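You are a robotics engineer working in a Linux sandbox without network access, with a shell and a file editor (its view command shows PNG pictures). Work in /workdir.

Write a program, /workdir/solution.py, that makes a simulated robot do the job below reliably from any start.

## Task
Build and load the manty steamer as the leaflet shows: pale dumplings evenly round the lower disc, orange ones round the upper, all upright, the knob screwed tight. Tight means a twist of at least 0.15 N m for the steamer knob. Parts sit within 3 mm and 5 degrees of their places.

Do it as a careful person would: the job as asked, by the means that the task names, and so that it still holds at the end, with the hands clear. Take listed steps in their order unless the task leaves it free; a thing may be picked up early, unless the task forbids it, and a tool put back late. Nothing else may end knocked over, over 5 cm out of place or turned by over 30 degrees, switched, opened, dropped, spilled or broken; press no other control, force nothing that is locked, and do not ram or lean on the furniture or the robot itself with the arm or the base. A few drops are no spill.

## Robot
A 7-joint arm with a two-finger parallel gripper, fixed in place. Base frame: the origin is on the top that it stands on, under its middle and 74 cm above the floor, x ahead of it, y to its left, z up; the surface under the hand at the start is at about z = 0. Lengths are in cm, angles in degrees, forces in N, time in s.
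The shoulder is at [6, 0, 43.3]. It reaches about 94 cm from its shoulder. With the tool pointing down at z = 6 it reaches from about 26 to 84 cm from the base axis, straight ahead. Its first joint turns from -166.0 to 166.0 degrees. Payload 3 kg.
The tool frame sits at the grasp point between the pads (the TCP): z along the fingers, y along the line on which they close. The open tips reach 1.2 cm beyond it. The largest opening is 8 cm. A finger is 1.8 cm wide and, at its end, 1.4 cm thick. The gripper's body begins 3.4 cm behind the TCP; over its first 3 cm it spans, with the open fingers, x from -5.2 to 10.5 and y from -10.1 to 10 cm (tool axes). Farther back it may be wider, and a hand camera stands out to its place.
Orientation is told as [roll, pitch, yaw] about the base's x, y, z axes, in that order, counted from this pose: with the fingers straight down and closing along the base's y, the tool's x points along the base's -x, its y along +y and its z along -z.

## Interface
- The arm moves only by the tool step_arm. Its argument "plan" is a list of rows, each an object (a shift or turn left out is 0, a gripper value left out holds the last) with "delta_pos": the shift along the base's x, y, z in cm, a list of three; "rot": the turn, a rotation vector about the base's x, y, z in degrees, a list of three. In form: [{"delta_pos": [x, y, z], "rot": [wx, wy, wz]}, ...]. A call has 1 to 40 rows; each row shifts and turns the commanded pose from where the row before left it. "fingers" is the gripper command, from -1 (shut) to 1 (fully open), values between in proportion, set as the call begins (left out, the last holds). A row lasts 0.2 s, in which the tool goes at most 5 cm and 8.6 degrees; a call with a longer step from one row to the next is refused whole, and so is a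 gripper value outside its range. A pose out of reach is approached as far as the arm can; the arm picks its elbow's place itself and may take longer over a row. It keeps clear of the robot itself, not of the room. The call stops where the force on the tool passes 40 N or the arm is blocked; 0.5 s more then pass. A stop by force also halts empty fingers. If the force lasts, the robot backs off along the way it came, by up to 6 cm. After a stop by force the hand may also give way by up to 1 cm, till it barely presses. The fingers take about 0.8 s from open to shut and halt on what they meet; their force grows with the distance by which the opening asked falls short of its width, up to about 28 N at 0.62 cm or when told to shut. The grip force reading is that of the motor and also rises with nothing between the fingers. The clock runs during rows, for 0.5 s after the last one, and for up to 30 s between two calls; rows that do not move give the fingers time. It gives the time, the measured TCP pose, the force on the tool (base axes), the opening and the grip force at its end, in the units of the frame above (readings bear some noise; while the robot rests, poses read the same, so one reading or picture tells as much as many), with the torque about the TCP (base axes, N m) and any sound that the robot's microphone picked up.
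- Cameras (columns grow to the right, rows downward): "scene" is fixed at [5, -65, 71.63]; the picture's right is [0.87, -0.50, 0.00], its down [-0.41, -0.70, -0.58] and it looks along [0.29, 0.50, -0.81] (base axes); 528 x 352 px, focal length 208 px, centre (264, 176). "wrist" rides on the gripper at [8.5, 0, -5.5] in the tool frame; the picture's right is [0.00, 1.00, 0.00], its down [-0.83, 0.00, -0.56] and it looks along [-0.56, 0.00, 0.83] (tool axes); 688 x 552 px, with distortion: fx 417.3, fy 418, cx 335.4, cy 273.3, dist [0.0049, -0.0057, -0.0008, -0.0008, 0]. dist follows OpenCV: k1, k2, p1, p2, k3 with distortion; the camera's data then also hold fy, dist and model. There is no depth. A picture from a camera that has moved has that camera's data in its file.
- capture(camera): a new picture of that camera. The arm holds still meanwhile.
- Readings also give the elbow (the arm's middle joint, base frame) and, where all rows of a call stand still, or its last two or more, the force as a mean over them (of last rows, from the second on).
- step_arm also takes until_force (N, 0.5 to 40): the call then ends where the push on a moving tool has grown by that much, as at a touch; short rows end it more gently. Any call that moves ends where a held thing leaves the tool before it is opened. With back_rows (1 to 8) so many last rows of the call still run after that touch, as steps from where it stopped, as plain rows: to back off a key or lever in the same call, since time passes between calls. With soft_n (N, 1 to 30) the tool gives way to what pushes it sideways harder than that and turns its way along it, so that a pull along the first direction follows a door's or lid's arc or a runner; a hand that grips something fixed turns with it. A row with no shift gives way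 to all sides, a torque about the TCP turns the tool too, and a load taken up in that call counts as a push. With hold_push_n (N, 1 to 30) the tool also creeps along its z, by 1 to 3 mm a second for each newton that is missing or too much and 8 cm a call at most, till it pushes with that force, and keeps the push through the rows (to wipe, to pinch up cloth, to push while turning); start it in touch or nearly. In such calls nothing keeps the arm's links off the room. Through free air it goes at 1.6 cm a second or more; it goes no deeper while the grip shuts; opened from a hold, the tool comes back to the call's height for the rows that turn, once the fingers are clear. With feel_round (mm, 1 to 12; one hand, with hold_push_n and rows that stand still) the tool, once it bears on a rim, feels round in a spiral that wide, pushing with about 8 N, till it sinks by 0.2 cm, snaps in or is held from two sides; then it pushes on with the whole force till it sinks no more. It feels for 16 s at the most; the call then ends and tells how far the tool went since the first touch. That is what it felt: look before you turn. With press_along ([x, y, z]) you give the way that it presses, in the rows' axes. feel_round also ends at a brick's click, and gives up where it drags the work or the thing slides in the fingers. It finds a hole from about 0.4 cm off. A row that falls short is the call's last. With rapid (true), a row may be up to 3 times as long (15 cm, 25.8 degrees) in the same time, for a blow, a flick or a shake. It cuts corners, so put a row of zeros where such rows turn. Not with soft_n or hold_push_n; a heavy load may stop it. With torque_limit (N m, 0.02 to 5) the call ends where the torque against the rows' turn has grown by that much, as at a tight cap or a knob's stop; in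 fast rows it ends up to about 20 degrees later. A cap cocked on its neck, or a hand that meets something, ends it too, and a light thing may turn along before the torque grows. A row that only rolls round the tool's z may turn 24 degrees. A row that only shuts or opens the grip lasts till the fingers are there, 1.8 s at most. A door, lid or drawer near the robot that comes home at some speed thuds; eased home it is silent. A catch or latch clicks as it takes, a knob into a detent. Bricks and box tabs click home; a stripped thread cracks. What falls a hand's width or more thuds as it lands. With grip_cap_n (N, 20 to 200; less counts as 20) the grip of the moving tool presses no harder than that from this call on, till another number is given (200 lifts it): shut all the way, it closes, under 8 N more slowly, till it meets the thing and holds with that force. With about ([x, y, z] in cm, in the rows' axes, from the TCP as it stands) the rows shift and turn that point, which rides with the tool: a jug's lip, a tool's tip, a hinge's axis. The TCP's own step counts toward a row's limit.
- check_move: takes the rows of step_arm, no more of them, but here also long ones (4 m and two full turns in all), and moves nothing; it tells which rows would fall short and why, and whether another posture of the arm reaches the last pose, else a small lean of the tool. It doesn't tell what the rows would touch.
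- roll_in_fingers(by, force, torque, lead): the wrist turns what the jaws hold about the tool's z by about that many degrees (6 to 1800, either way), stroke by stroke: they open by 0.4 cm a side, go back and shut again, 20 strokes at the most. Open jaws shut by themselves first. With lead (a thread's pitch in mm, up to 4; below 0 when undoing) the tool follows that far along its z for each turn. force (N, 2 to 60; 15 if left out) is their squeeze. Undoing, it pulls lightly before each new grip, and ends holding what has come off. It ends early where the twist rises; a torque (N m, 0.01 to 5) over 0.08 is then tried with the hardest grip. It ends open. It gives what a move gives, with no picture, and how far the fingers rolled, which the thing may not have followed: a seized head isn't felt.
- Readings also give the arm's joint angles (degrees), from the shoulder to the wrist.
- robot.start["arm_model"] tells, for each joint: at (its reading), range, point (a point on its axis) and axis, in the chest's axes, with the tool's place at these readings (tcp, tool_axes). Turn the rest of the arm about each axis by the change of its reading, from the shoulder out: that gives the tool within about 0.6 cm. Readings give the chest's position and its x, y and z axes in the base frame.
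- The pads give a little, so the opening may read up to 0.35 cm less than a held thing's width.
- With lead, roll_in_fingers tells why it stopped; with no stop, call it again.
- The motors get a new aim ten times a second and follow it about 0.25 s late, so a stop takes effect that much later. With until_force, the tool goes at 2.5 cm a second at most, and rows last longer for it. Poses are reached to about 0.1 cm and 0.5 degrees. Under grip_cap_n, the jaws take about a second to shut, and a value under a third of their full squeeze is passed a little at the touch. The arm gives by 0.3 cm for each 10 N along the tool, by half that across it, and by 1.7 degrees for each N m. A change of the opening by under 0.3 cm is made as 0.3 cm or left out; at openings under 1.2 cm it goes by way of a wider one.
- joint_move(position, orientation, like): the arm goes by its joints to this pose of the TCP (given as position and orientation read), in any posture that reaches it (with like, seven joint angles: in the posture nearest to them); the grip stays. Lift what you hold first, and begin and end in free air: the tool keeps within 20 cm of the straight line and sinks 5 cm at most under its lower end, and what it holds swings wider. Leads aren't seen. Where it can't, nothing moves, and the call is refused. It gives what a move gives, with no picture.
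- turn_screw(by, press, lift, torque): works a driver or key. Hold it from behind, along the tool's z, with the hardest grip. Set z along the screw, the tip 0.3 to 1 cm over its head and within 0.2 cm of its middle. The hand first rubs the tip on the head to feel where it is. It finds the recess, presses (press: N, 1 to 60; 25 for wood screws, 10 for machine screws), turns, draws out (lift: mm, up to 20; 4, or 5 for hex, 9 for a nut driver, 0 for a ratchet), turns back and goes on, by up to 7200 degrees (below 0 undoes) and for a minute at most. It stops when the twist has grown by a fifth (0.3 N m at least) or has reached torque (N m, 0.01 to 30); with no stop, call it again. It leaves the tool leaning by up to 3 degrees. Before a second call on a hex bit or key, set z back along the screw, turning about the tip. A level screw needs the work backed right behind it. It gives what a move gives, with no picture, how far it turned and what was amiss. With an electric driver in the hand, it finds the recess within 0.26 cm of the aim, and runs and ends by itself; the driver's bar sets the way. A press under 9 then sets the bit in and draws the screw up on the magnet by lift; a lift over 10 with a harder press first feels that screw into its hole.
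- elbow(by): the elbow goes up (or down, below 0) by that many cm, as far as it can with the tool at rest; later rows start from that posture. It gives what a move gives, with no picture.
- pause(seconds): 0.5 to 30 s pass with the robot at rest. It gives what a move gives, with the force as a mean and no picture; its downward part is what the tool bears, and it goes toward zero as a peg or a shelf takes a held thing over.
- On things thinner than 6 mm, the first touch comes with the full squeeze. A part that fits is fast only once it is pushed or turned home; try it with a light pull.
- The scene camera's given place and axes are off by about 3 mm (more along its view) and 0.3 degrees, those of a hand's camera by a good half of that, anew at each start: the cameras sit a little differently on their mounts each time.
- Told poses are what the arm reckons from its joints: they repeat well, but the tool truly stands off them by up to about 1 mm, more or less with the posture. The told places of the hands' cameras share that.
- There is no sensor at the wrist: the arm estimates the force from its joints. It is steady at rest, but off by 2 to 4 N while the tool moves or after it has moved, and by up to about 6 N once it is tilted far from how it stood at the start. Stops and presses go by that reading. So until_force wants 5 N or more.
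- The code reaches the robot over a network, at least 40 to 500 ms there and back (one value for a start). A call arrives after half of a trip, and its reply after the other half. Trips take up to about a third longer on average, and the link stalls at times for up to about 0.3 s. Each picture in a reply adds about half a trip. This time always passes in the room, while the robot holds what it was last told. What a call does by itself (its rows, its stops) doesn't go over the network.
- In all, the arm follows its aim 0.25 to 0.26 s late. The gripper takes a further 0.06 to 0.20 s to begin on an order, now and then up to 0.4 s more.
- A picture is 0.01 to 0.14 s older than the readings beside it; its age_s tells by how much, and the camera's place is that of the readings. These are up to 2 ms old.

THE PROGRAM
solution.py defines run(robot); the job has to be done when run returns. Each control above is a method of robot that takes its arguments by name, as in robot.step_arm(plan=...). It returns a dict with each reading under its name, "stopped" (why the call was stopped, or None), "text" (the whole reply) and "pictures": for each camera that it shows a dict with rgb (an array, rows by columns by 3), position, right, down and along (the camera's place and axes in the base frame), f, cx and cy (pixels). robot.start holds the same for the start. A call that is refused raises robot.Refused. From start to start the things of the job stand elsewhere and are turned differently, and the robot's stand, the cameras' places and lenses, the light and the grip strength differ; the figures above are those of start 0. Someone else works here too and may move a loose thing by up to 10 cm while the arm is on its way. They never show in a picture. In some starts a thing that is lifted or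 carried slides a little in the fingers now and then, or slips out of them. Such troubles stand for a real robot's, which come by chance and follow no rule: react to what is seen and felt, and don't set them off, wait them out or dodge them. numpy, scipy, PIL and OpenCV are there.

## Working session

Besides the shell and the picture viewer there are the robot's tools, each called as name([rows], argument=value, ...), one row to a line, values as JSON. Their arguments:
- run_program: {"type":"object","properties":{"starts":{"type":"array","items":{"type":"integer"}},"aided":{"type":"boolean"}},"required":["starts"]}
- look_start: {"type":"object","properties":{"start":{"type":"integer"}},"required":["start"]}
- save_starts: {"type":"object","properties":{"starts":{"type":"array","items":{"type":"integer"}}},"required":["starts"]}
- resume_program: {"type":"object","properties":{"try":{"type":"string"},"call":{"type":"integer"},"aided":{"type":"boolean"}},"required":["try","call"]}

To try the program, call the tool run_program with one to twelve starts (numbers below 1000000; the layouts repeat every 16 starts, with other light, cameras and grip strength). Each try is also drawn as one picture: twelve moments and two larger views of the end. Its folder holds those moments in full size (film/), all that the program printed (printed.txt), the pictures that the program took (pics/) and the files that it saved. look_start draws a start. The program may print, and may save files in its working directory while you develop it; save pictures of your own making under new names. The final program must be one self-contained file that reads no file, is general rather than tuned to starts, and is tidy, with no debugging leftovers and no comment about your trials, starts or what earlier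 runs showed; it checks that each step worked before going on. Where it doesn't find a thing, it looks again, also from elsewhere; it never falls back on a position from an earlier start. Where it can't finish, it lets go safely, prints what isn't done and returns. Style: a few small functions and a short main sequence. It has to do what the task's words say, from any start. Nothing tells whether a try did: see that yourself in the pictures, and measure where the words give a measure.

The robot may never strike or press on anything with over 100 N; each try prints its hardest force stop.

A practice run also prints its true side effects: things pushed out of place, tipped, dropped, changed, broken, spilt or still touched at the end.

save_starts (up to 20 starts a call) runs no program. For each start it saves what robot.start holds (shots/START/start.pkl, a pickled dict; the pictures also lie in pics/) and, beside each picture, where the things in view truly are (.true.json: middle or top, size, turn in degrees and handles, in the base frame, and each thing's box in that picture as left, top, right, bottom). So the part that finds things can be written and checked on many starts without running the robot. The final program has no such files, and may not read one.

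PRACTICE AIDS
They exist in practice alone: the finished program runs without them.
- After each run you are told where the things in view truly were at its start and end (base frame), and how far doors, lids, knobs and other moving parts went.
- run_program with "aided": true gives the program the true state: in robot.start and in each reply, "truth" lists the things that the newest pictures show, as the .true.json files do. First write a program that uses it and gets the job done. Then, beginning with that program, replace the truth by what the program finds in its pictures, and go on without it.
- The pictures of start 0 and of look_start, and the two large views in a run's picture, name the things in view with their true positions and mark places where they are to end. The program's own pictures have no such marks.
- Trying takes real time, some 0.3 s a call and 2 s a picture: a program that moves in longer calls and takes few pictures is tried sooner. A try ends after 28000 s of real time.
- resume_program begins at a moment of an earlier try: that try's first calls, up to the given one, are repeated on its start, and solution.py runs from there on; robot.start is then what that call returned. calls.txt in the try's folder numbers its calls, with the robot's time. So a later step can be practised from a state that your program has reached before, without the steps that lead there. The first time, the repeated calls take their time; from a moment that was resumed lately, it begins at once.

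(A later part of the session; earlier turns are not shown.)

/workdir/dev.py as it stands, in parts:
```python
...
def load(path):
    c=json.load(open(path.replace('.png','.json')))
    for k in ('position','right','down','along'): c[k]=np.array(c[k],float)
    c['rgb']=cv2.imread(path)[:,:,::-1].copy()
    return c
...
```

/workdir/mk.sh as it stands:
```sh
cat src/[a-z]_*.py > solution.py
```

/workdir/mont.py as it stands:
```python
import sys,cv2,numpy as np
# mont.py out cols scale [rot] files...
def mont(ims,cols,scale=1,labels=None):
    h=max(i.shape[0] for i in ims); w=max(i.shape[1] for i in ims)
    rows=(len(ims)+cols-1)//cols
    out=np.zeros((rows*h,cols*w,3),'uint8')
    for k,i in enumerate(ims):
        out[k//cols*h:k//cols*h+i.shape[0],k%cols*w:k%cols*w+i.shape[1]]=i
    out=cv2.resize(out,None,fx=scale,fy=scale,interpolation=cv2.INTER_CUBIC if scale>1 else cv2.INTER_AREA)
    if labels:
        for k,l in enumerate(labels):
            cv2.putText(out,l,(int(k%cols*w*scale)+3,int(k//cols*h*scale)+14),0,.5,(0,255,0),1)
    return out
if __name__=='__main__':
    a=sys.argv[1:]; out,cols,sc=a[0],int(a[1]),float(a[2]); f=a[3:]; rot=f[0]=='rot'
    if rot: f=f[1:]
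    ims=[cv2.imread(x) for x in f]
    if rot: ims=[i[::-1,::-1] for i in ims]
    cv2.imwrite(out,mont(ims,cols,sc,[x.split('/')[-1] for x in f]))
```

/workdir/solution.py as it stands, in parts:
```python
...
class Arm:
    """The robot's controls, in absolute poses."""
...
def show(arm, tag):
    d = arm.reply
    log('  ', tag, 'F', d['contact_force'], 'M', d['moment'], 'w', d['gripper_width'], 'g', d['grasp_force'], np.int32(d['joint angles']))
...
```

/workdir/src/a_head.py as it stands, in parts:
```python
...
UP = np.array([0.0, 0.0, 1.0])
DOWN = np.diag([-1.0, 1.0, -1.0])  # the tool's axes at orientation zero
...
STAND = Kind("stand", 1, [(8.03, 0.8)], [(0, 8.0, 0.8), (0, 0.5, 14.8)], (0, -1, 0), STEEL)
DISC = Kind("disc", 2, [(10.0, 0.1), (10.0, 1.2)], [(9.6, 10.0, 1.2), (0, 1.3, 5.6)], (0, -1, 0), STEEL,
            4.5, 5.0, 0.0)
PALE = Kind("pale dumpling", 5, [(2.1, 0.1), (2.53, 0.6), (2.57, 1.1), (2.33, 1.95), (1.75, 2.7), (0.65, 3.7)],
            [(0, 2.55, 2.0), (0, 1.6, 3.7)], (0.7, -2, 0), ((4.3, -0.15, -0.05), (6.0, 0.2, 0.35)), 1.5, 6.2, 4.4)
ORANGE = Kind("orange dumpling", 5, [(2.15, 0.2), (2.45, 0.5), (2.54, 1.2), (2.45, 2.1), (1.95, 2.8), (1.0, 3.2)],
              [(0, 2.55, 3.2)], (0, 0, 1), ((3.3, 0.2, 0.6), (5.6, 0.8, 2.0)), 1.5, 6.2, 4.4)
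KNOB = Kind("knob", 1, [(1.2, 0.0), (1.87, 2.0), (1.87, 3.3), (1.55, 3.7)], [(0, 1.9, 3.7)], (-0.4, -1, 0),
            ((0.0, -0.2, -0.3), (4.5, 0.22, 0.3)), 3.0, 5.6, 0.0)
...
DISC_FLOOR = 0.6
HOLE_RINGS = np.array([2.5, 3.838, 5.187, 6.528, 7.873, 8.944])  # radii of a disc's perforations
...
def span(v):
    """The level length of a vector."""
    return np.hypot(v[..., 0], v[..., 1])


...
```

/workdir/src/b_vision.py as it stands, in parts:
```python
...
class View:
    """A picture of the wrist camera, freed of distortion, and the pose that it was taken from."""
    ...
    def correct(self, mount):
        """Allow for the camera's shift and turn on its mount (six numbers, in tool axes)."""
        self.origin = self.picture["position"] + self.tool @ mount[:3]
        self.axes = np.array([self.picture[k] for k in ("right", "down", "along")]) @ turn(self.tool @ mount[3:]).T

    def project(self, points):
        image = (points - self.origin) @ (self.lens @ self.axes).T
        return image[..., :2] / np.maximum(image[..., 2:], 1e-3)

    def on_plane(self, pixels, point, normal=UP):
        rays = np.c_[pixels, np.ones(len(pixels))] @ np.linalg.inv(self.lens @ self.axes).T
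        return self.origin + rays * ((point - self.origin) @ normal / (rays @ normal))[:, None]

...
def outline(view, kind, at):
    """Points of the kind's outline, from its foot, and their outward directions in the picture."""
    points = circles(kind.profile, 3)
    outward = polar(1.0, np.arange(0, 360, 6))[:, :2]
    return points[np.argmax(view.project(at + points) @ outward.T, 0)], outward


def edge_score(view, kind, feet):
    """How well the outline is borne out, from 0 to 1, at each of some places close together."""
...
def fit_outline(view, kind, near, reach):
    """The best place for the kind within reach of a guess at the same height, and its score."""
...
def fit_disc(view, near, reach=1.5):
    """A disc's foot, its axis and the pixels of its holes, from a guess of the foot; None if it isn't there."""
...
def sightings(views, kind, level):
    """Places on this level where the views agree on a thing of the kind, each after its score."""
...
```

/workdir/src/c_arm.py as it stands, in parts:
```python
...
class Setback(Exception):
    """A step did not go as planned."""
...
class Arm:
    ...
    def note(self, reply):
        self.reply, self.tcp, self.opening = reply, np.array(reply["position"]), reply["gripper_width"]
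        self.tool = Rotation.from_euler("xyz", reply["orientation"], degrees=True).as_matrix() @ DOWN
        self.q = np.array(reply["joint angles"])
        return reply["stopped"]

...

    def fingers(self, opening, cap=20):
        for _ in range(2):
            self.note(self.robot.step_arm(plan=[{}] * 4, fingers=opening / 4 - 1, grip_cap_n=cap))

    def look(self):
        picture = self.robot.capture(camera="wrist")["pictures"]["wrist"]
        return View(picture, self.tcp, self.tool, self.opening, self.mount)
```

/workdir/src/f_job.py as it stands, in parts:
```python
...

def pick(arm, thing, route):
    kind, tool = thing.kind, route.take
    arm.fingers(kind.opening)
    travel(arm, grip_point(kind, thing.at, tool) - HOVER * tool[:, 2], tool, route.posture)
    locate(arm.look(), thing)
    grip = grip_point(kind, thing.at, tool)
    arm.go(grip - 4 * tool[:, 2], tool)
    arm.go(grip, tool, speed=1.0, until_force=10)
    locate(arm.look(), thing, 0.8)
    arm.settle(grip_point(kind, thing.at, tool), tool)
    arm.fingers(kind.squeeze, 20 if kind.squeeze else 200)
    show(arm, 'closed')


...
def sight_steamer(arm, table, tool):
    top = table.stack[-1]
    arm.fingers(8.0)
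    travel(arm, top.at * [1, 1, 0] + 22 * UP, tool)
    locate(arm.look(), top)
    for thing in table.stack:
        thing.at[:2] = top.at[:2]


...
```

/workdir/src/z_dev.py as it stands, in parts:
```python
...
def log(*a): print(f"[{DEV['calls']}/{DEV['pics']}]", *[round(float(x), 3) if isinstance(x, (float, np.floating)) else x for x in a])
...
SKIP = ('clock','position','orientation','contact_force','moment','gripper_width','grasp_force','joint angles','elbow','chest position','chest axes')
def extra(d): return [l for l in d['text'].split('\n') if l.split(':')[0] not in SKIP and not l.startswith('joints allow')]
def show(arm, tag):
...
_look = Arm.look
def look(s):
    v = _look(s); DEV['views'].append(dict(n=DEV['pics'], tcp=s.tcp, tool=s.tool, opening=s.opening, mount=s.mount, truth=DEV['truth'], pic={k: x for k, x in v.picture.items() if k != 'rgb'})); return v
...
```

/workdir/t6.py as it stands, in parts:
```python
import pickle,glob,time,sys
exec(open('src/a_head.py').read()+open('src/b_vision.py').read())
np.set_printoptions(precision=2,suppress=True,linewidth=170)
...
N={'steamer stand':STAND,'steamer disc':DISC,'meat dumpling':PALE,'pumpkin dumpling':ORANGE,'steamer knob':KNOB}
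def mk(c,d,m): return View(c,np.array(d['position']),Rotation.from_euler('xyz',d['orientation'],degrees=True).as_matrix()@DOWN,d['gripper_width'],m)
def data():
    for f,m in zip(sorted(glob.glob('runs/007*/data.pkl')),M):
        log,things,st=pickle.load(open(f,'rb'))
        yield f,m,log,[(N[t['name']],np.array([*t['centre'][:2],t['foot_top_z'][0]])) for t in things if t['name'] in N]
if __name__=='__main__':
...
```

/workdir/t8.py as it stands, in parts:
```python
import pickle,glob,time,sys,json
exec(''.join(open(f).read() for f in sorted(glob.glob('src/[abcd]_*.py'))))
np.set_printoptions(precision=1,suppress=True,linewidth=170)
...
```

```bash
cd /workdir && python - <<'E'
import re
s=open('src/a_head.py').read()
s=s.replace("1.5, 6.2, 4.4)","1.5, 6.2, 4.75)")
open('src/a_head.py','w').write(s)
s=open('src/c_arm.py').read()
a=s.index('    def fingers('); b=s.index('    def look(')
s=s[:a]+'''    def fingers(self, opening, cap=20):
        self.note(self.robot.step_arm(plan=[{}], fingers=opening / 4 - 1, grip_cap_n=cap))

    def rest(self):
        self.note(self.robot.step_arm(plan=[{}]))

    def open(self, opening):
        if abs(opening - self.opening) > 0.25:
            self.fingers(opening)
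            self.rest()

'''+s[b:]
open('src/c_arm.py','w').write(s)
s=open('src/f_job.py').read()
s=s.replace("arm.fingers(kind.opening)","arm.open(kind.opening)").replace("arm.fingers(8.0)","arm.open(8.0)")
s=s.replace("""    arm.fingers(kind.squeeze, 20 if kind.squeeze else 200)
""","""    if kind.squeeze:
        hold_softly(arm, kind)
    else:
        arm.fingers(0, cap=200)
        arm.rest()
""")
s=s.replace('''def pick(''','''def hold_softly(arm, kind):
    """Close on soft food and watch the jaws settle; if they begin to hunt or press, open and begin again."""
    for _ in range(5):
        arm.fingers(kind.squeeze)
        for _ in range(3):
            log('     jaw', arm.opening, arm.reply['grasp_force'])
            if arm.reply["grasp_force"] > 7 or arm.opening < kind.squeeze - 0.35:
                break
            arm.rest()
        else:
            if abs(arm.opening - kind.squeeze) < 0.35:
                return
        arm.open(kind.opening)
    raise Setback("the fingers won't settle")


def pick(''')
open('src/f_job.py','w').write(s)
s=open('src/z_dev.py').read()
s=s.replace("not l.startswith('joints allow')","not l.startswith(('joints allow', 'mean force', 'stopped'))")
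open('src/z_dev.py','w').write(s)
E
sh mk.sh
```

```text
(no output)
```

run_program(starts=[6], aided=true)

```text
start 6: the program ran to its end; ended at 212 s after 131 calls; force stops 0; side effects: none; picture: runs/014_start6/film.png
truly, at the start (base frame, cm): steamer stand middle [56.6, -18.9, 7.4], turned -59.0 degrees; steamer disc middle [38.9, 0.0, 2.8], turned -74.0 degrees; meat dumpling middle [20.2, -18.1, 3.1], turned -49.0 degrees; meat dumpling middle [25.6, -24.8, 3.1], turned 1.0 degrees; meat dumpling middle [31.5, -31.2, 3.1], turned 51.0 degrees; meat dumpling middle [28.4, -16.8, 3.1], turned 101.0 degrees; meat dumpling middle [34.0, -23.4, 3.1], turned 151.0 degrees; steamer disc middle [81.2, -32.5, 2.8], turned -49.0 degrees; pumpkin dumpling middle [57.2, -42.8, 2.8], turned -59.0 degrees; pumpkin dumpling middle [61.5, -50.2, 2.8], turned -9.0 degrees; pumpkin dumpling middle [66.3, -57.5, 2.8], turned 41.0 degrees; pumpkin dumpling middle [65.5, -42.8, 2.8], turned 91.0 degrees; pumpkin dumpling middle [69.9, -50.2, 2.8], turned 141.0 degrees; steamer knob middle [47.9, -36.2, 1.9], turned -64.0 degrees; steamer leaflet middle [76.7, 2.8, 13.3], turned -45.0 degrees; meat dumpling board middle [28.4, -22.4, 0.6], turned -49.0 degrees
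truly, at the end (base frame, cm): steamer stand middle [56.6, -18.9, 7.4], turned -59.0 degrees; steamer disc middle [56.6, -18.8, 5.0], turned -104.0 degrees; meat dumpling middle [20.2, -18.1, 3.1], turned -49.0 degrees; meat dumpling middle [25.6, -24.8, 3.1], turned 1.0 degrees; meat dumpling middle [50.4, -20.4, 4.4], turned -10.0 degrees; meat dumpling middle [28.4, -16.8, 3.1], turned 101.0 degrees; meat dumpling middle [34.0, -23.4, 3.1], turned 151.0 degrees; steamer disc middle [81.2, -32.5, 2.8], turned -49.0 degrees; pumpkin dumpling middle [57.2, -42.8, 2.8], turned -59.0 degrees; pumpkin dumpling middle [61.5, -50.2, 2.8], turned -9.0 degrees; pumpkin dumpling middle [66.3, -57.5, 2.8], turned 41.0 degrees; pumpkin dumpling middle [65.5, -42.8, 2.8], turned 91.0 degrees; pumpkin dumpling middle [69.9, -50.2, 2.8], turned 141.0 degrees; steamer knob middle [47.9, -36.2, 1.9], turned -64.0 degrees; meat dumpling board middle [28.4, -22.4, 0.6], turned -49.0 degrees; pumpkin dumpling board middle [64.6, -48.4, 0.6], turned -59.0 degrees
```

```bash
cd /workdir && grep -v '^$' runs/014_start6/printed.txt | cut -c1-190 | sed -n '14,200p'
```

```text
[97/26]    down [-0.06 -0.08 10.84] F [0.7, 0.6, -4.7] M [0.13, 0.06, 0.0] w 2.55 g 44.3 [-40  36   5 112  52  68  32]
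[98/26]       > step_arm stopped in row 4: the force on the tool changed by as much as was asked; the commanded pose now lies on the row's line, as far along as the tool got []
[98/26]    down [-0.06 -0.08 10.83] F [0.9, 0.2, -4.6] M [0.15, 0.12, -0.01] w 2.55 g 44.2 [-40  36   5 112  52  68  32]
[99/26]       > step_arm None ['heard: thud']
[102/27]   seen disc 1.0 [ 56.48 -18.92   2.18] err [-0.12 -0.12 -0.02] [   0. -104.]
[102/27] route pale dumpling [ 31.41 -31.25   1.2 ] [ 50.5  -20.56   2.8 ] t-10 h75 s-60 l7
[108/28]   seen pale dumpling 0.953 [ 31.44 -31.08   1.2 ] err [-0.06  0.12 -0.  ] [ 0. 51.]
[111/29]   seen pale dumpling 0.732 [ 31.43 -31.05   1.2 ] err [-0.07  0.15 -0.  ] [ 0. 51.]
[115/29]       > step_arm stopped in row 1: the held thing left the tool; the commanded pose is now the measured one []
[115/29]      jaw 4.66 1.5
[116/29]      jaw 4.66 1.4
[117/29]      jaw 4.66 1.8
[118/29]    closed F [0.2, 0.8, -0.9] M [-0.08, 0.04, 0.04] w 4.66 g 1.8 [ -64   39   10  142    6    5 -137]
[120/29]    carried F [-0.4, 1.2, -1.7] M [0.04, -0.14, -0.01] w 4.66 g 1.4 [-29  34   8 136  35   2 -73]
[121/30]   seen disc 1.0 [ 56.41 -18.86   2.09] err [-0.19 -0.06 -0.11] [   0. -104.]
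[123/30]    placed F [-0.5, 0.5, -1.6] M [0.0, -0.23, 0.02] w 4.66 g 1.6 [-33  41  11 133  35  -2 -75]
[127/31]   seen pale dumpling 0.674 [ 50.22 -20.5    2.8 ] err [-0.18 -0.1   0.3 ] [  0. -10.]
[127/31]    off [-0.21  0.    0.  ]
[127/31] route pale dumpling [ 33.84 -23.41   1.2 ] [ 52.99 -13.68   2.8 ] t-10 h-98 s37 l7
[131/32]   seen pale dumpling 0.386 [ 33.85 -23.56   1.2 ] err [-0.15 -0.16 -0.  ] [  0. 151.]
[131/32] EXC Traceback (most recent call last):
  File "solution.py", line 831, in run
    try: _run(Spy(robot))
         ~~~~^^^^^^^^^^^^
  File "solution.py", line 790, in run
    load_disc(arm, table, kind, phase)
    ~~~~~~~~~^^^^^^^^^^^^^^^^^^^^^^^^^
  File "solution.py", line 757, in load_disc
    place_dumpling(arm, table, dumpling, slot)
    ~~~~~~~~~~~~~~^^^^^^^^^^^^^^^^^^^^^^^^^^^^
  File "solution.py", line 739, in place_dumpling
    pick(arm, dumpling, route)
    ~~~~^^^^^^^^^^^^^^^^^^^^^^
  File "solution.py", line 671, in pick
    locate(arm.look(), thing)
    ~~~~~~^^^^^^^^^^^^^^^^^^^
  File "solution.py", line 637, in locate
    raise Setback(f"the {thing.kind.name} is not where it was")
<run_path>.Setback: the pale dumpling is not where it was
```

```bash
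cd /workdir && cat > rv.py <<'E'
# load the views of a dev run
import pickle,glob,sys,time
exec(''.join(open(f).read() for f in sorted(glob.glob('src/[abcd]_*.py'))))
from mont import mont
np.set_printoptions(precision=2,suppress=True,linewidth=170)
N={'steamer stand':STAND,'steamer disc':DISC,'meat dumpling':PALE,'pumpkin dumpling':ORANGE,'steamer knob':KNOB}
class Run:
    def __init__(s,d):
        s.d=d; s.V=pickle.load(open(d+'/views.pkl','rb')); s.f=sorted(glob.glob(d+'/pics/*wrist.png'),key=lambda x:int(x.split('/')[-1].split('_')[0]))
        s.f=s.f[len(s.f)-s.V[-1]['n']:]; s.by={v['n']:v for v in s.V}; s.mount=s.V[-1]['mount']
    def view(s,n,mount=None):
        v=s.by[n]; p=dict(v['pic'],rgb=cv2.imread(s.f[n-1])[:,:,::-1].copy())
        return View(p,v['tcp'],v['tool'],v['opening'],s.mount if mount is None else mount)
    def truth(s,n,kind=None):
        return [(N[t['name']],np.array([*t['centre'][:2],t['foot_top_z'][0]]),t['tilt']) for t in s.by[n]['truth'] if t['name'] in N and kind in (None,N[t['name']])]
def crop(v,k,a,txt,s=1.5,size=300):
    im=cv2.undistort(v.picture['rgb'],v.lens,np.array(v.picture['dist']))[:,:,::-1].copy(); p,_=outline(v,k,a); uv=v.project(a+p); c=uv.mean(0); r=max(np.ptp(uv,axis=0))*.5*s; h=size/2
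    A=np.array([[h/r,0,h-c[0]*h/r],[0,h/r,h-c[1]*h/r]]); o=cv2.warpAffine(im,A,(size,size),flags=cv2.INTER_CUBIC)
    for u in uv@A[:,:2].T+A[:,2]: cv2.circle(o,tuple(np.int32(u.round())),1,(0,255,0),-1)
    cv2.putText(o,txt,(2,12),0,.45,(255,255,0),1); return o
E
cat > t13.py <<'E'
from rv import *
R=Run('runs/014_start6'); ims=[]
for n in (28,29,31,32):
    v=R.view(n); k,p,_=min(R.truth(n,PALE),key=lambda t:span(t[1]-R.by[n]['tcp']))
    a,s=fit_outline(v,k,p,1.5); ims.append(crop(v,k,a,f'{n} {s:.2f} {edge_score(v,k,a[None])[0]:.2f} {a-p}',1.6,380))
    c=np.nan_to_num(v.colour@np.float32(k.contrast),nan=3); v.picture['rgb']=np.uint8(np.clip((c-np.percentile(c,99.5)+1.5)/1.5*255,0,255))[...,None].repeat(3,2); v.picture['dist']=np.zeros(5); ims.append(crop(v,k,a,'',1.6,380))
cv2.imwrite('v/a.png',mont(ims,4))
E
python t13.py
cat > t14.py <<'E'
from rv import *
import t6
Ds=[]
for f,m,log,T in t6.data():
    O=[]
    for tag,c,_,d in log:
        if tag=='survey': continue
        v=View(c,np.array(d['position']),Rotation.from_euler('xyz',d['orientation'],degrees=True).as_matrix()@DOWN,d['gripper_width'],m)
        for k,p in T:
            if k.name=='disc' and np.linalg.norm(p-v.origin)<36:
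                r=fit_disc(v,p)
                if r: O.append((v,p,r[2]))
    Ds.append(O)
O=[]
for d,ns in (('runs/008_start6',[17,18,19,20,22,23,27,30,31]),):
    R=Run(d)
    for n in ns:
        v=R.view(n); p=min(R.truth(n,DISC),key=lambda t:span(t[1]-v.origin))[1]; r=fit_disc(v,p)
        if r: O.append((v,p,r[2]))
Ds.append(O); print([len(O) for O in Ds])
K=[[np.abs(np.linalg.norm(v.on_plane(px,fit_disc(v,p)[0]+DISC_FLOOR*UP)-fit_disc(v,p)[0]-DISC_FLOOR*UP,axis=1)[:,None]-HOLE_RINGS).argmin(1) for v,p,px in O] for O in Ds]
def solve(fix=None):
    nv=sum(map(len,Ds))
    def res(x):
        out=[]; j=0
        for i,O in enumerate(Ds):
            m=x[7+6*i:13+6*i]
            for (v,p,px),k in zip(O,K[i]):
                v.correct(m); e=x[7+6*len(Ds)+3*j:][:3]; j+=1
                c=p+e+(x[6] if fix is None else fix)*UP
                out+= [(np.linalg.norm(v.on_plane(px,c)-c,axis=1)-x[k])/.03,e/.06]
            out.append(m/.2)
        return np.concatenate(out)
    s=least_squares(res,np.r_[HOLE_RINGS,.5,np.zeros(6*len(Ds)+3*nv)]); x=s.x
    print(fix,'cost',round(s.cost,1),x[:7].round(3).tolist()); print(x[7:7+6*len(Ds)].reshape(-1,6)); return x
x=solve(); print(x[7+6*len(Ds):].reshape(-1,3)[-9:]); solve(.35)
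E
python t14.py
```

```text
[4, 6, 5, 6, 4, 4, 9]
None cost 398423.1 [0.435, 0.578, 0.677, 0.818, 0.936, 1.04, 12.448]
[[-7.11 -0.03  5.9   0.01 -0.89  0.01]
 [-4.75  0.79  7.   -3.41 -1.96 -2.38]
 [-3.52  2.67  9.12  5.99 -3.27  0.68]
 [-1.59 -5.62 10.38 -4.39 -2.82 -1.44]
 [-7.12  0.01  5.85  0.12 -0.8   0.01]
 [-7.12  0.01  5.86  0.03 -0.88 -0.  ]
 [-6.93  0.06  4.5   0.22 -0.26  0.07]]
[[ 0.04 -0.53  2.04]
 [-0.65 -0.28  2.04]
 [-0.34  0.4   2.11]
 [-0.28 -0.05  2.29]
 [ 1.22 -4.97 -4.24]
 [ 0.14 -0.81 -6.1 ]
 [-1.31 -4.82 -4.08]
 [-6.05 -1.66 -6.53]
 [-7.   -1.79 -4.12]]
0.35 cost 327052.0 [1.824, 2.774, 3.705, 4.694, 5.628, 6.407, -6.57]
[[ -3.16  -0.01   5.65   0.11   0.08  -0.08]
 [ -0.22  -1.32   9.7   -0.96  -3.85  -4.48]
 [  0.91   3.26  10.4    2.82  -6.36   5.54]
 [  2.17  -6.11  13.89  -4.72  -9.07 -10.27]
 [ -3.22   0.04   5.42   0.11   0.17   0.06]
 [ -3.27   0.07   5.57   0.03  -0.03   0.01]
 [ -3.6    0.07   4.7   -0.02   0.06  -0.05]]
```

View /workdir/v/a.png

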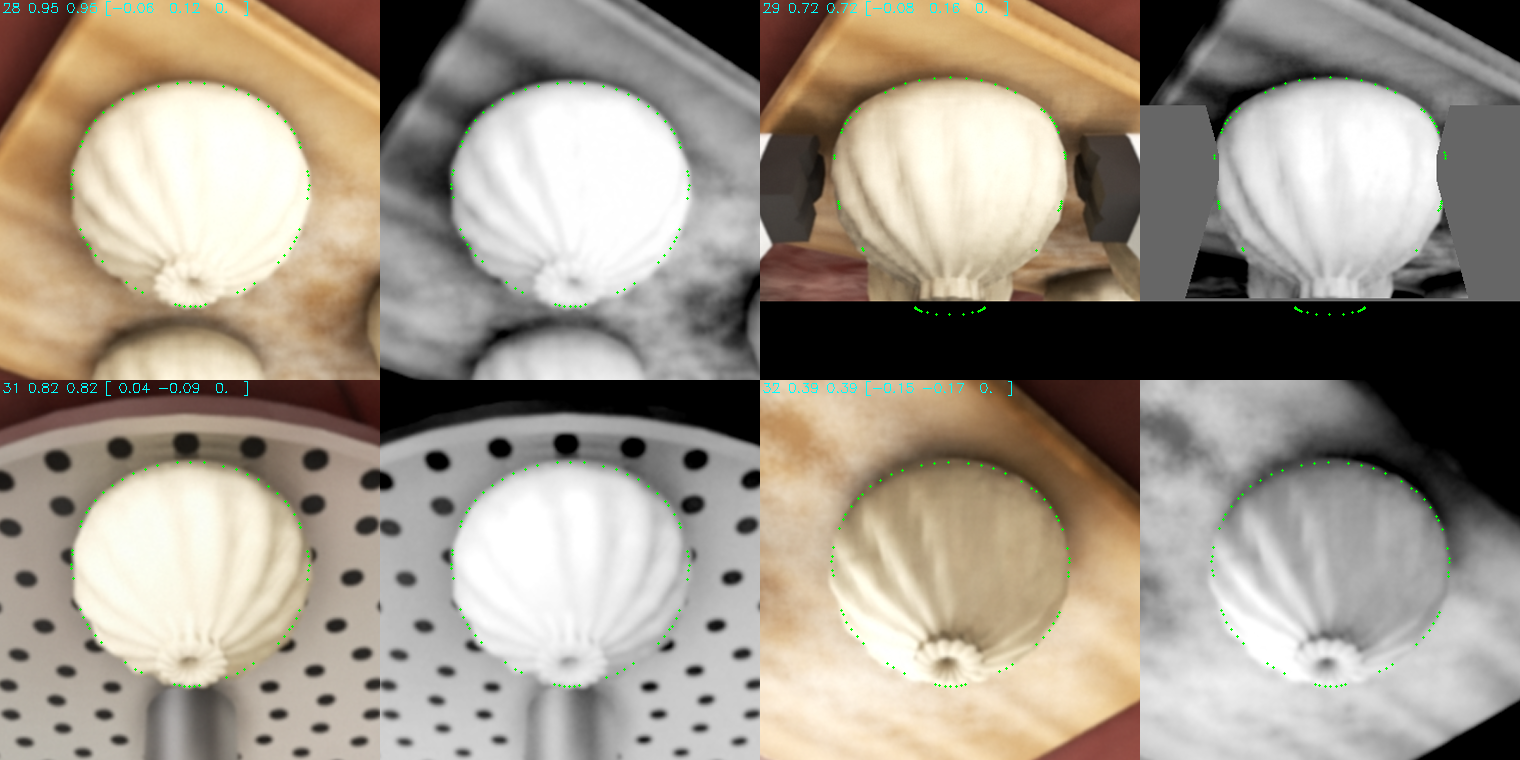

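```bash
cd /workdir && python - <<'E'
s=open('t14.py').read()
s=s.replace("if r: O.append((v,p,r[2]))","if r and r[1][2]>.998 and np.linalg.norm(r[0]-p)<.8: O.append((v,p,r[2]))\n                    " .rstrip(' ').rstrip('\n'))
s=s.replace("s=least_squares(res,np.r_[HOLE_RINGS,.5,np.zeros(6*len(Ds)+3*nv)])","s=least_squares(res,np.r_[HOLE_RINGS,.5,np.zeros(6*len(Ds)+3*nv)],loss='soft_l1')")
open('t14.py','w').write(s)
E
python t14.py
```

```text
[4, 5, 4, 4, 4, 4, 9]
None cost 160.4 [2.532, 3.888, 5.255, 6.613, 7.976, 9.064, 0.387]
[[-0.03  0.01  0.15  0.12  0.07 -0.1 ]
 [-0.11  0.07  0.41  0.06 -0.09  0.03]
 [-0.06 -0.12 -0.26 -0.16 -0.03 -0.06]
 [ 0.35  0.04 -0.3  -0.02 -0.2   0.04]
 [-0.12  0.05 -0.19  0.1   0.16  0.06]
 [-0.18  0.11  0.04  0.03 -0.06 -0.01]
 [-0.05  0.07 -0.03 -0.04 -0.01 -0.06]]
[[-0.13 -0.01 -0.01]
 [-0.06  0.01  0.  ]
 [-0.02 -0.04  0.01]
 [-0.02 -0.02 -0.01]
 [-0.08 -0.05 -0.01]
 [-0.06 -0.03 -0.01]
 [-0.14  0.02 -0.04]
 [-0.1   0.07  0.  ]
 [-0.11  0.09  0.  ]]
0.35 cost 160.8 [2.536, 3.894, 5.263, 6.624, 7.989, 9.078, 3.35]
[[-0.02  0.01  0.15  0.12  0.07 -0.1 ]
 [-0.1   0.06  0.42  0.06 -0.1   0.02]
 [-0.05 -0.12 -0.26 -0.16 -0.03 -0.06]
 [ 0.36  0.04 -0.3  -0.03 -0.2   0.04]
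 [-0.11  0.05 -0.19  0.1   0.16  0.06]
 [-0.17  0.11  0.04  0.03 -0.06 -0.01]
 [-0.04  0.07 -0.03 -0.04 -0.01 -0.06]]
```

```bash
cd /workdir && sed -i 's/^DISC_FLOOR = .*/DISC_FLOOR = 0.35/; s/np.array(\[2.5, 3.838.*\])/np.array([2.536, 3.894, 5.263, 6.624, 7.989, 9.078])/' src/a_head.py && sed -n '112,128p' runs/014_start6/calls.txt; grep -n "in hand\|down" runs/014_start6/printed.txt | cut -c1-150
cat > exp1.py <<'E'
def _run(robot):
    arm = Arm(robot); show(arm, str(arm.tcp))
    arm.note(robot.step_arm(plan=[{}] * 3, hold_push_n=8, feel_round=2, press_along=[0, 0, -1])); show(arm, str(arm.tcp)); log(arm.reply['clock'])
    arm.look(); log(truth(DISC, arm.tcp), truth(STAND, arm.tcp))
E
cat src/[a-z]_*.py exp1.py > solution.py
```

```text
112 179.0 s step_arm
113 180.2 s step_arm
114 181.5 s step_arm
115 183.1 s step_arm
116 184.0 s step_arm
117 184.8 s step_arm
118 185.7 s step_arm
119 187.6 s step_arm
120 191.6 s step_arm
121 191.8 s capture
122 194.2 s step_arm
123 195.4 s step_arm
124 196.5 s step_arm
125 197.3 s step_arm
126 199.6 s step_arm
127 199.8 s capture
128 203.5 s step_arm
8:[85/24] in hand [-0.04  0.01  0.53] [0. 0. 1.] [  56.7  -18.8   16.1    0.  -104. ]
9:[88/25] in hand [ 0.01 -0.02 -0.04] [0. 0. 1.] [  56.7  -18.8   15.5    0.  -104. ]
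10:[92/26] in hand [-0.01  0.07  0.04] [-0.   -0.01  1.  ] [  56.7  -18.7   15.6    0.  -104. ]
12:[96/26]    down [-0.06 -0.08 10.84] F [0.5, 1.1, -5.1] M [0.16, 0.07, -0.05] w 2.55 g 44.4 [-40  36   5 112  52  68  32]
14:[97/26]    down [-0.06 -0.08 10.84] F [0.7, 0.6, -4.7] M [0.13, 0.06, 0.0] w 2.55 g 44.3 [-40  36   5 112  52  68  32]
16:[98/26]    down [-0.06 -0.08 10.83] F [0.9, 0.2, -4.6] M [0.15, 0.12, -0.01] w 2.55 g 44.2 [-40  36   5 112  52  68  32]
```

resume_program(try="014_start6", call=115, aided=true)

```text
start 6: the program ran to its end; ended at 201 s after 2 calls; force stops 0; side effects: mt board is still touched; mt meat is still touched; picture: runs/015_start6/film.png
truly, at the start (base frame, cm): steamer stand middle [56.6, -18.9, 7.4], turned -59.0 degrees; steamer disc middle [38.9, 0.0, 2.8], turned -74.0 degrees; meat dumpling middle [20.2, -18.1, 3.1], turned -49.0 degrees; meat dumpling middle [25.6, -24.8, 3.1], turned 1.0 degrees; meat dumpling middle [31.5, -31.2, 3.1], turned 51.0 degrees; meat dumpling middle [28.4, -16.8, 3.1], turned 101.0 degrees; meat dumpling middle [34.0, -23.4, 3.1], turned 151.0 degrees; steamer disc middle [81.2, -32.5, 2.8], turned -49.0 degrees; pumpkin dumpling middle [57.2, -42.8, 2.8], turned -59.0 degrees; pumpkin dumpling middle [61.5, -50.2, 2.8], turned -9.0 degrees; pumpkin dumpling middle [66.3, -57.5, 2.8], turned 41.0 degrees; pumpkin dumpling middle [65.5, -42.8, 2.8], turned 91.0 degrees; pumpkin dumpling middle [69.9, -50.2, 2.8], turned 141.0 degrees; steamer knob middle [47.9, -36.2, 1.9], turned -64.0 degrees; steamer leaflet middle [76.7, 2.8, 13.3], turned -45.0 degrees; meat dumpling board middle [28.4, -22.4, 0.6], turned -49.0 degrees
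truly, at the end (base frame, cm): steamer stand middle [56.6, -18.9, 7.4], turned -59.0 degrees; steamer disc middle [56.6, -18.8, 5.0], turned -104.0 degrees; meat dumpling middle [20.3, -18.2, 3.1], turned -49.0 degrees; meat dumpling middle [25.8, -24.9, 3.1], turned 1.0 degrees; meat dumpling middle [31.5, -31.5, 3.1], turned 54.0 degrees; meat dumpling middle [28.5, -16.9, 3.1], turned 101.0 degrees; meat dumpling middle [34.0, -23.6, 3.1], turned 151.0 degrees; steamer disc middle [81.2, -32.5, 2.8], turned -49.0 degrees; pumpkin dumpling middle [57.2, -42.8, 2.8], turned -59.0 degrees; pumpkin dumpling middle [61.5, -50.2, 2.8], turned -9.0 degrees; pumpkin dumpling middle [66.3, -57.5, 2.8], turned 41.0 degrees; pumpkin dumpling middle [65.5, -42.8, 2.8], turned 91.0 degrees; pumpkin dumpling middle [69.9, -50.2, 2.8], turned 141.0 degrees; steamer knob middle [47.9, -36.2, 1.9], turned -64.0 degrees; meat dumpling board middle [28.5, -22.5, 0.6], turned -49.0 degrees; pumpkin dumpling board middle [64.6, -48.4, 0.6], turned -59.0 degrees
```

```bash
cd /workdir && grep -v '^$' runs/015*/printed.txt | cut -c1-600; tail -5 runs/015*/calls.txt; sed -n '1,30p' runs/014_start6/calls.txt | tr '\n' ';'
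```

```text
[0/0]    [ 31.47 -31.08   2.84] F [0.2, 0.7, -0.9] M [-0.05, 0.04, 0.03] w 4.66 g 1.7 [ -64   39   10  142    6    5 -137]
[1/0]       > step_arm None ['the tool went since the first touch: [-0.03, -0.29, 0.0]']
[1/0]    [ 31.42 -31.39   2.54] F [0.5, 2.2, 9.5] M [0.29, 0.03, -0.02] w 4.66 g 1.2 [ -66   40   11  141    2    5 -135]
[1/0] 200.6
[2/1] [  56.6  -18.8    2.2    0.  -104. ] [ 56.6 -18.9   0.    0.  -59. ]
113 180.2 s step_arm
114 181.5 s step_arm
115 183.1 s step_arm
116 200.6 s step_arm
117 200.7 s capture
1 1.4 s step_arm;2 4.3 s joint_move;3 5.5 s step_arm;4 5.7 s capture;5 7.9 s joint_move;6 9.2 s step_arm;7 9.4 s capture;8 11.6 s joint_move;9 12.8 s step_arm;10 13.0 s capture;11 15.2 s joint_move;12 16.4 s step_arm;13 16.6 s capture;14 18.0 s joint_move;15 19.3 s step_arm;16 19.4 s capture;17 22.1 s joint_move;18 24.1 s step_arm;19 24.3 s capture;20 27.0 s joint_move;21 29.1 s step_arm;22 29.3 s capture;23 31.3 s joint_move;24 32.6 s step_arm;25 32.7 s capture;26 37.4 s joint_move;27 38.6 s step_arm;28 38.8 s capture;29 41.0 s joint_move;30 42.2 s step_arm;
```

resume_program(try="014_start6", call=96, aided=true)

```text
start 6: the program ran to its end; ended at 166 s after 2 calls; force stops 0; side effects: mt tier is still touched; picture: runs/016_start6/film.png
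truly, at the start (base frame, cm): steamer stand middle [56.6, -18.9, 7.4], turned -59.0 degrees; steamer disc middle [38.9, 0.0, 2.8], turned -74.0 degrees; meat dumpling middle [20.2, -18.1, 3.1], turned -49.0 degrees; meat dumpling middle [25.6, -24.8, 3.1], turned 1.0 degrees; meat dumpling middle [31.5, -31.2, 3.1], turned 51.0 degrees; meat dumpling middle [28.4, -16.8, 3.1], turned 101.0 degrees; meat dumpling middle [34.0, -23.4, 3.1], turned 151.0 degrees; steamer disc middle [81.2, -32.5, 2.8], turned -49.0 degrees; pumpkin dumpling middle [57.2, -42.8, 2.8], turned -59.0 degrees; pumpkin dumpling middle [61.5, -50.2, 2.8], turned -9.0 degrees; pumpkin dumpling middle [66.3, -57.5, 2.8], turned 41.0 degrees; pumpkin dumpling middle [65.5, -42.8, 2.8], turned 91.0 degrees; pumpkin dumpling middle [69.9, -50.2, 2.8], turned 141.0 degrees; steamer knob middle [47.9, -36.2, 1.9], turned -64.0 degrees; steamer leaflet middle [76.7, 2.8, 13.3], turned -45.0 degrees; meat dumpling board middle [28.4, -22.4, 0.6], turned -49.0 degrees
truly, at the end (base frame, cm): steamer stand middle [56.7, -18.8, 7.4], turned -59.0 degrees; steamer disc middle [56.7, -18.8, 8.0], turned -104.0 degrees; meat dumpling middle [20.2, -18.1, 3.1], turned -49.0 degrees; meat dumpling middle [25.6, -24.8, 3.1], turned 1.0 degrees; meat dumpling middle [31.5, -31.2, 3.1], turned 51.0 degrees; meat dumpling middle [28.4, -16.8, 3.1], turned 101.0 degrees; meat dumpling middle [34.0, -23.4, 3.1], turned 151.0 degrees; steamer disc middle [81.2, -32.5, 2.8], turned -49.0 degrees; pumpkin dumpling middle [57.2, -42.8, 2.8], turned -59.0 degrees; pumpkin dumpling middle [61.5, -50.2, 2.8], turned -9.0 degrees; pumpkin dumpling middle [66.3, -57.5, 2.8], turned 41.0 degrees; pumpkin dumpling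 middle [65.5, -42.8, 2.8], turned 91.0 degrees; pumpkin dumpling middle [69.9, -50.2, 2.8], turned 141.0 degrees; steamer knob middle [47.9, -36.2, 1.9], turned -64.0 degrees; steamer leaflet middle [76.7, 2.8, 13.3], turned -45.0 degrees; meat dumpling board middle [28.4, -22.4, 0.6], turned -49.0 degrees
```

```bash
cd /workdir && grep -v '^$' runs/016*/printed.txt | cut -c1-600; tail -3 runs/016*/calls.txt
```

```text
[0/0]    [ 56.68 -18.78  17.71] F [0.5, 1.1, -5.1] M [0.16, 0.07, -0.05] w 2.55 g 44.0 [-40  36   5 112  52  68  32]
[1/0]    [ 56.67 -18.79   9.69] F [1.5, 0.4, -3.1] M [-0.01, 0.08, 0.21] w 2.55 g 43.6 [-40  47   5 107  54  64  28]
[1/0] 165.6
[2/1] [  56.7  -18.8    5.2    0.  -104. ] [ 56.7 -18.8   0.    0.  -59. ]
96 152.9 s step_arm
97 165.6 s step_arm
98 165.7 s capture
```

View /workdir/runs/014_start6/film.png

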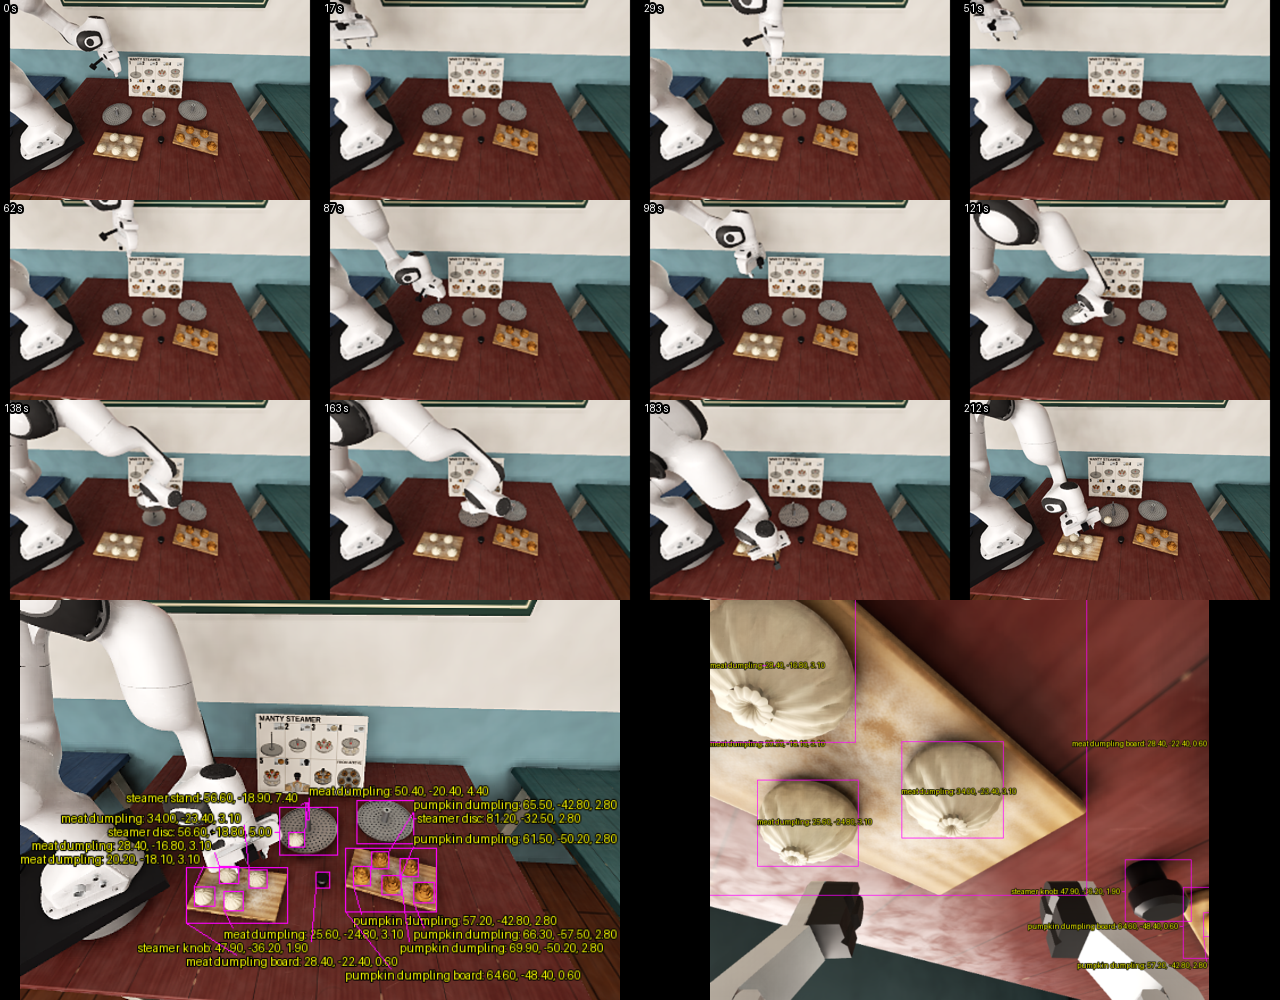

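```bash
cd /workdir && cat > t15.py <<'E'
from rv import *
R=Run(sys.argv[1]); V=[R.view(n,np.zeros(6)) for n in range(1,9)]
T=[]
for n in range(1,9):
    for k,p,_ in R.truth(n):
        if not any(span(p-q)<1 for _,q in T): T.append((k,p))
for k in N.values():
    F=sightings(V,k,1.2 if k in (PALE,ORANGE) else 0); tr=[p for kk,p in T if kk is k]
    print(k.name,[round(float(max([s for s,a in F if span(a-p)<1.5],default=0)),2) for p in tr],'false',sorted([round(float(s),2) for s,a in F if min(span(a-p) for p in tr)>2.5])[-3:])
E
python t15.py runs/014_start6
```

```text
stand [0.95] false []
disc [0.96, 0.95] false []
pale dumpling [0.84, 0.9, 0.92, 0.96, 0.92] false [0.61, 0.63, 0.63]
orange dumpling [0.92, 0.96, 0.92, 0.95, 0.0] false []
knob [0.95] false []
```

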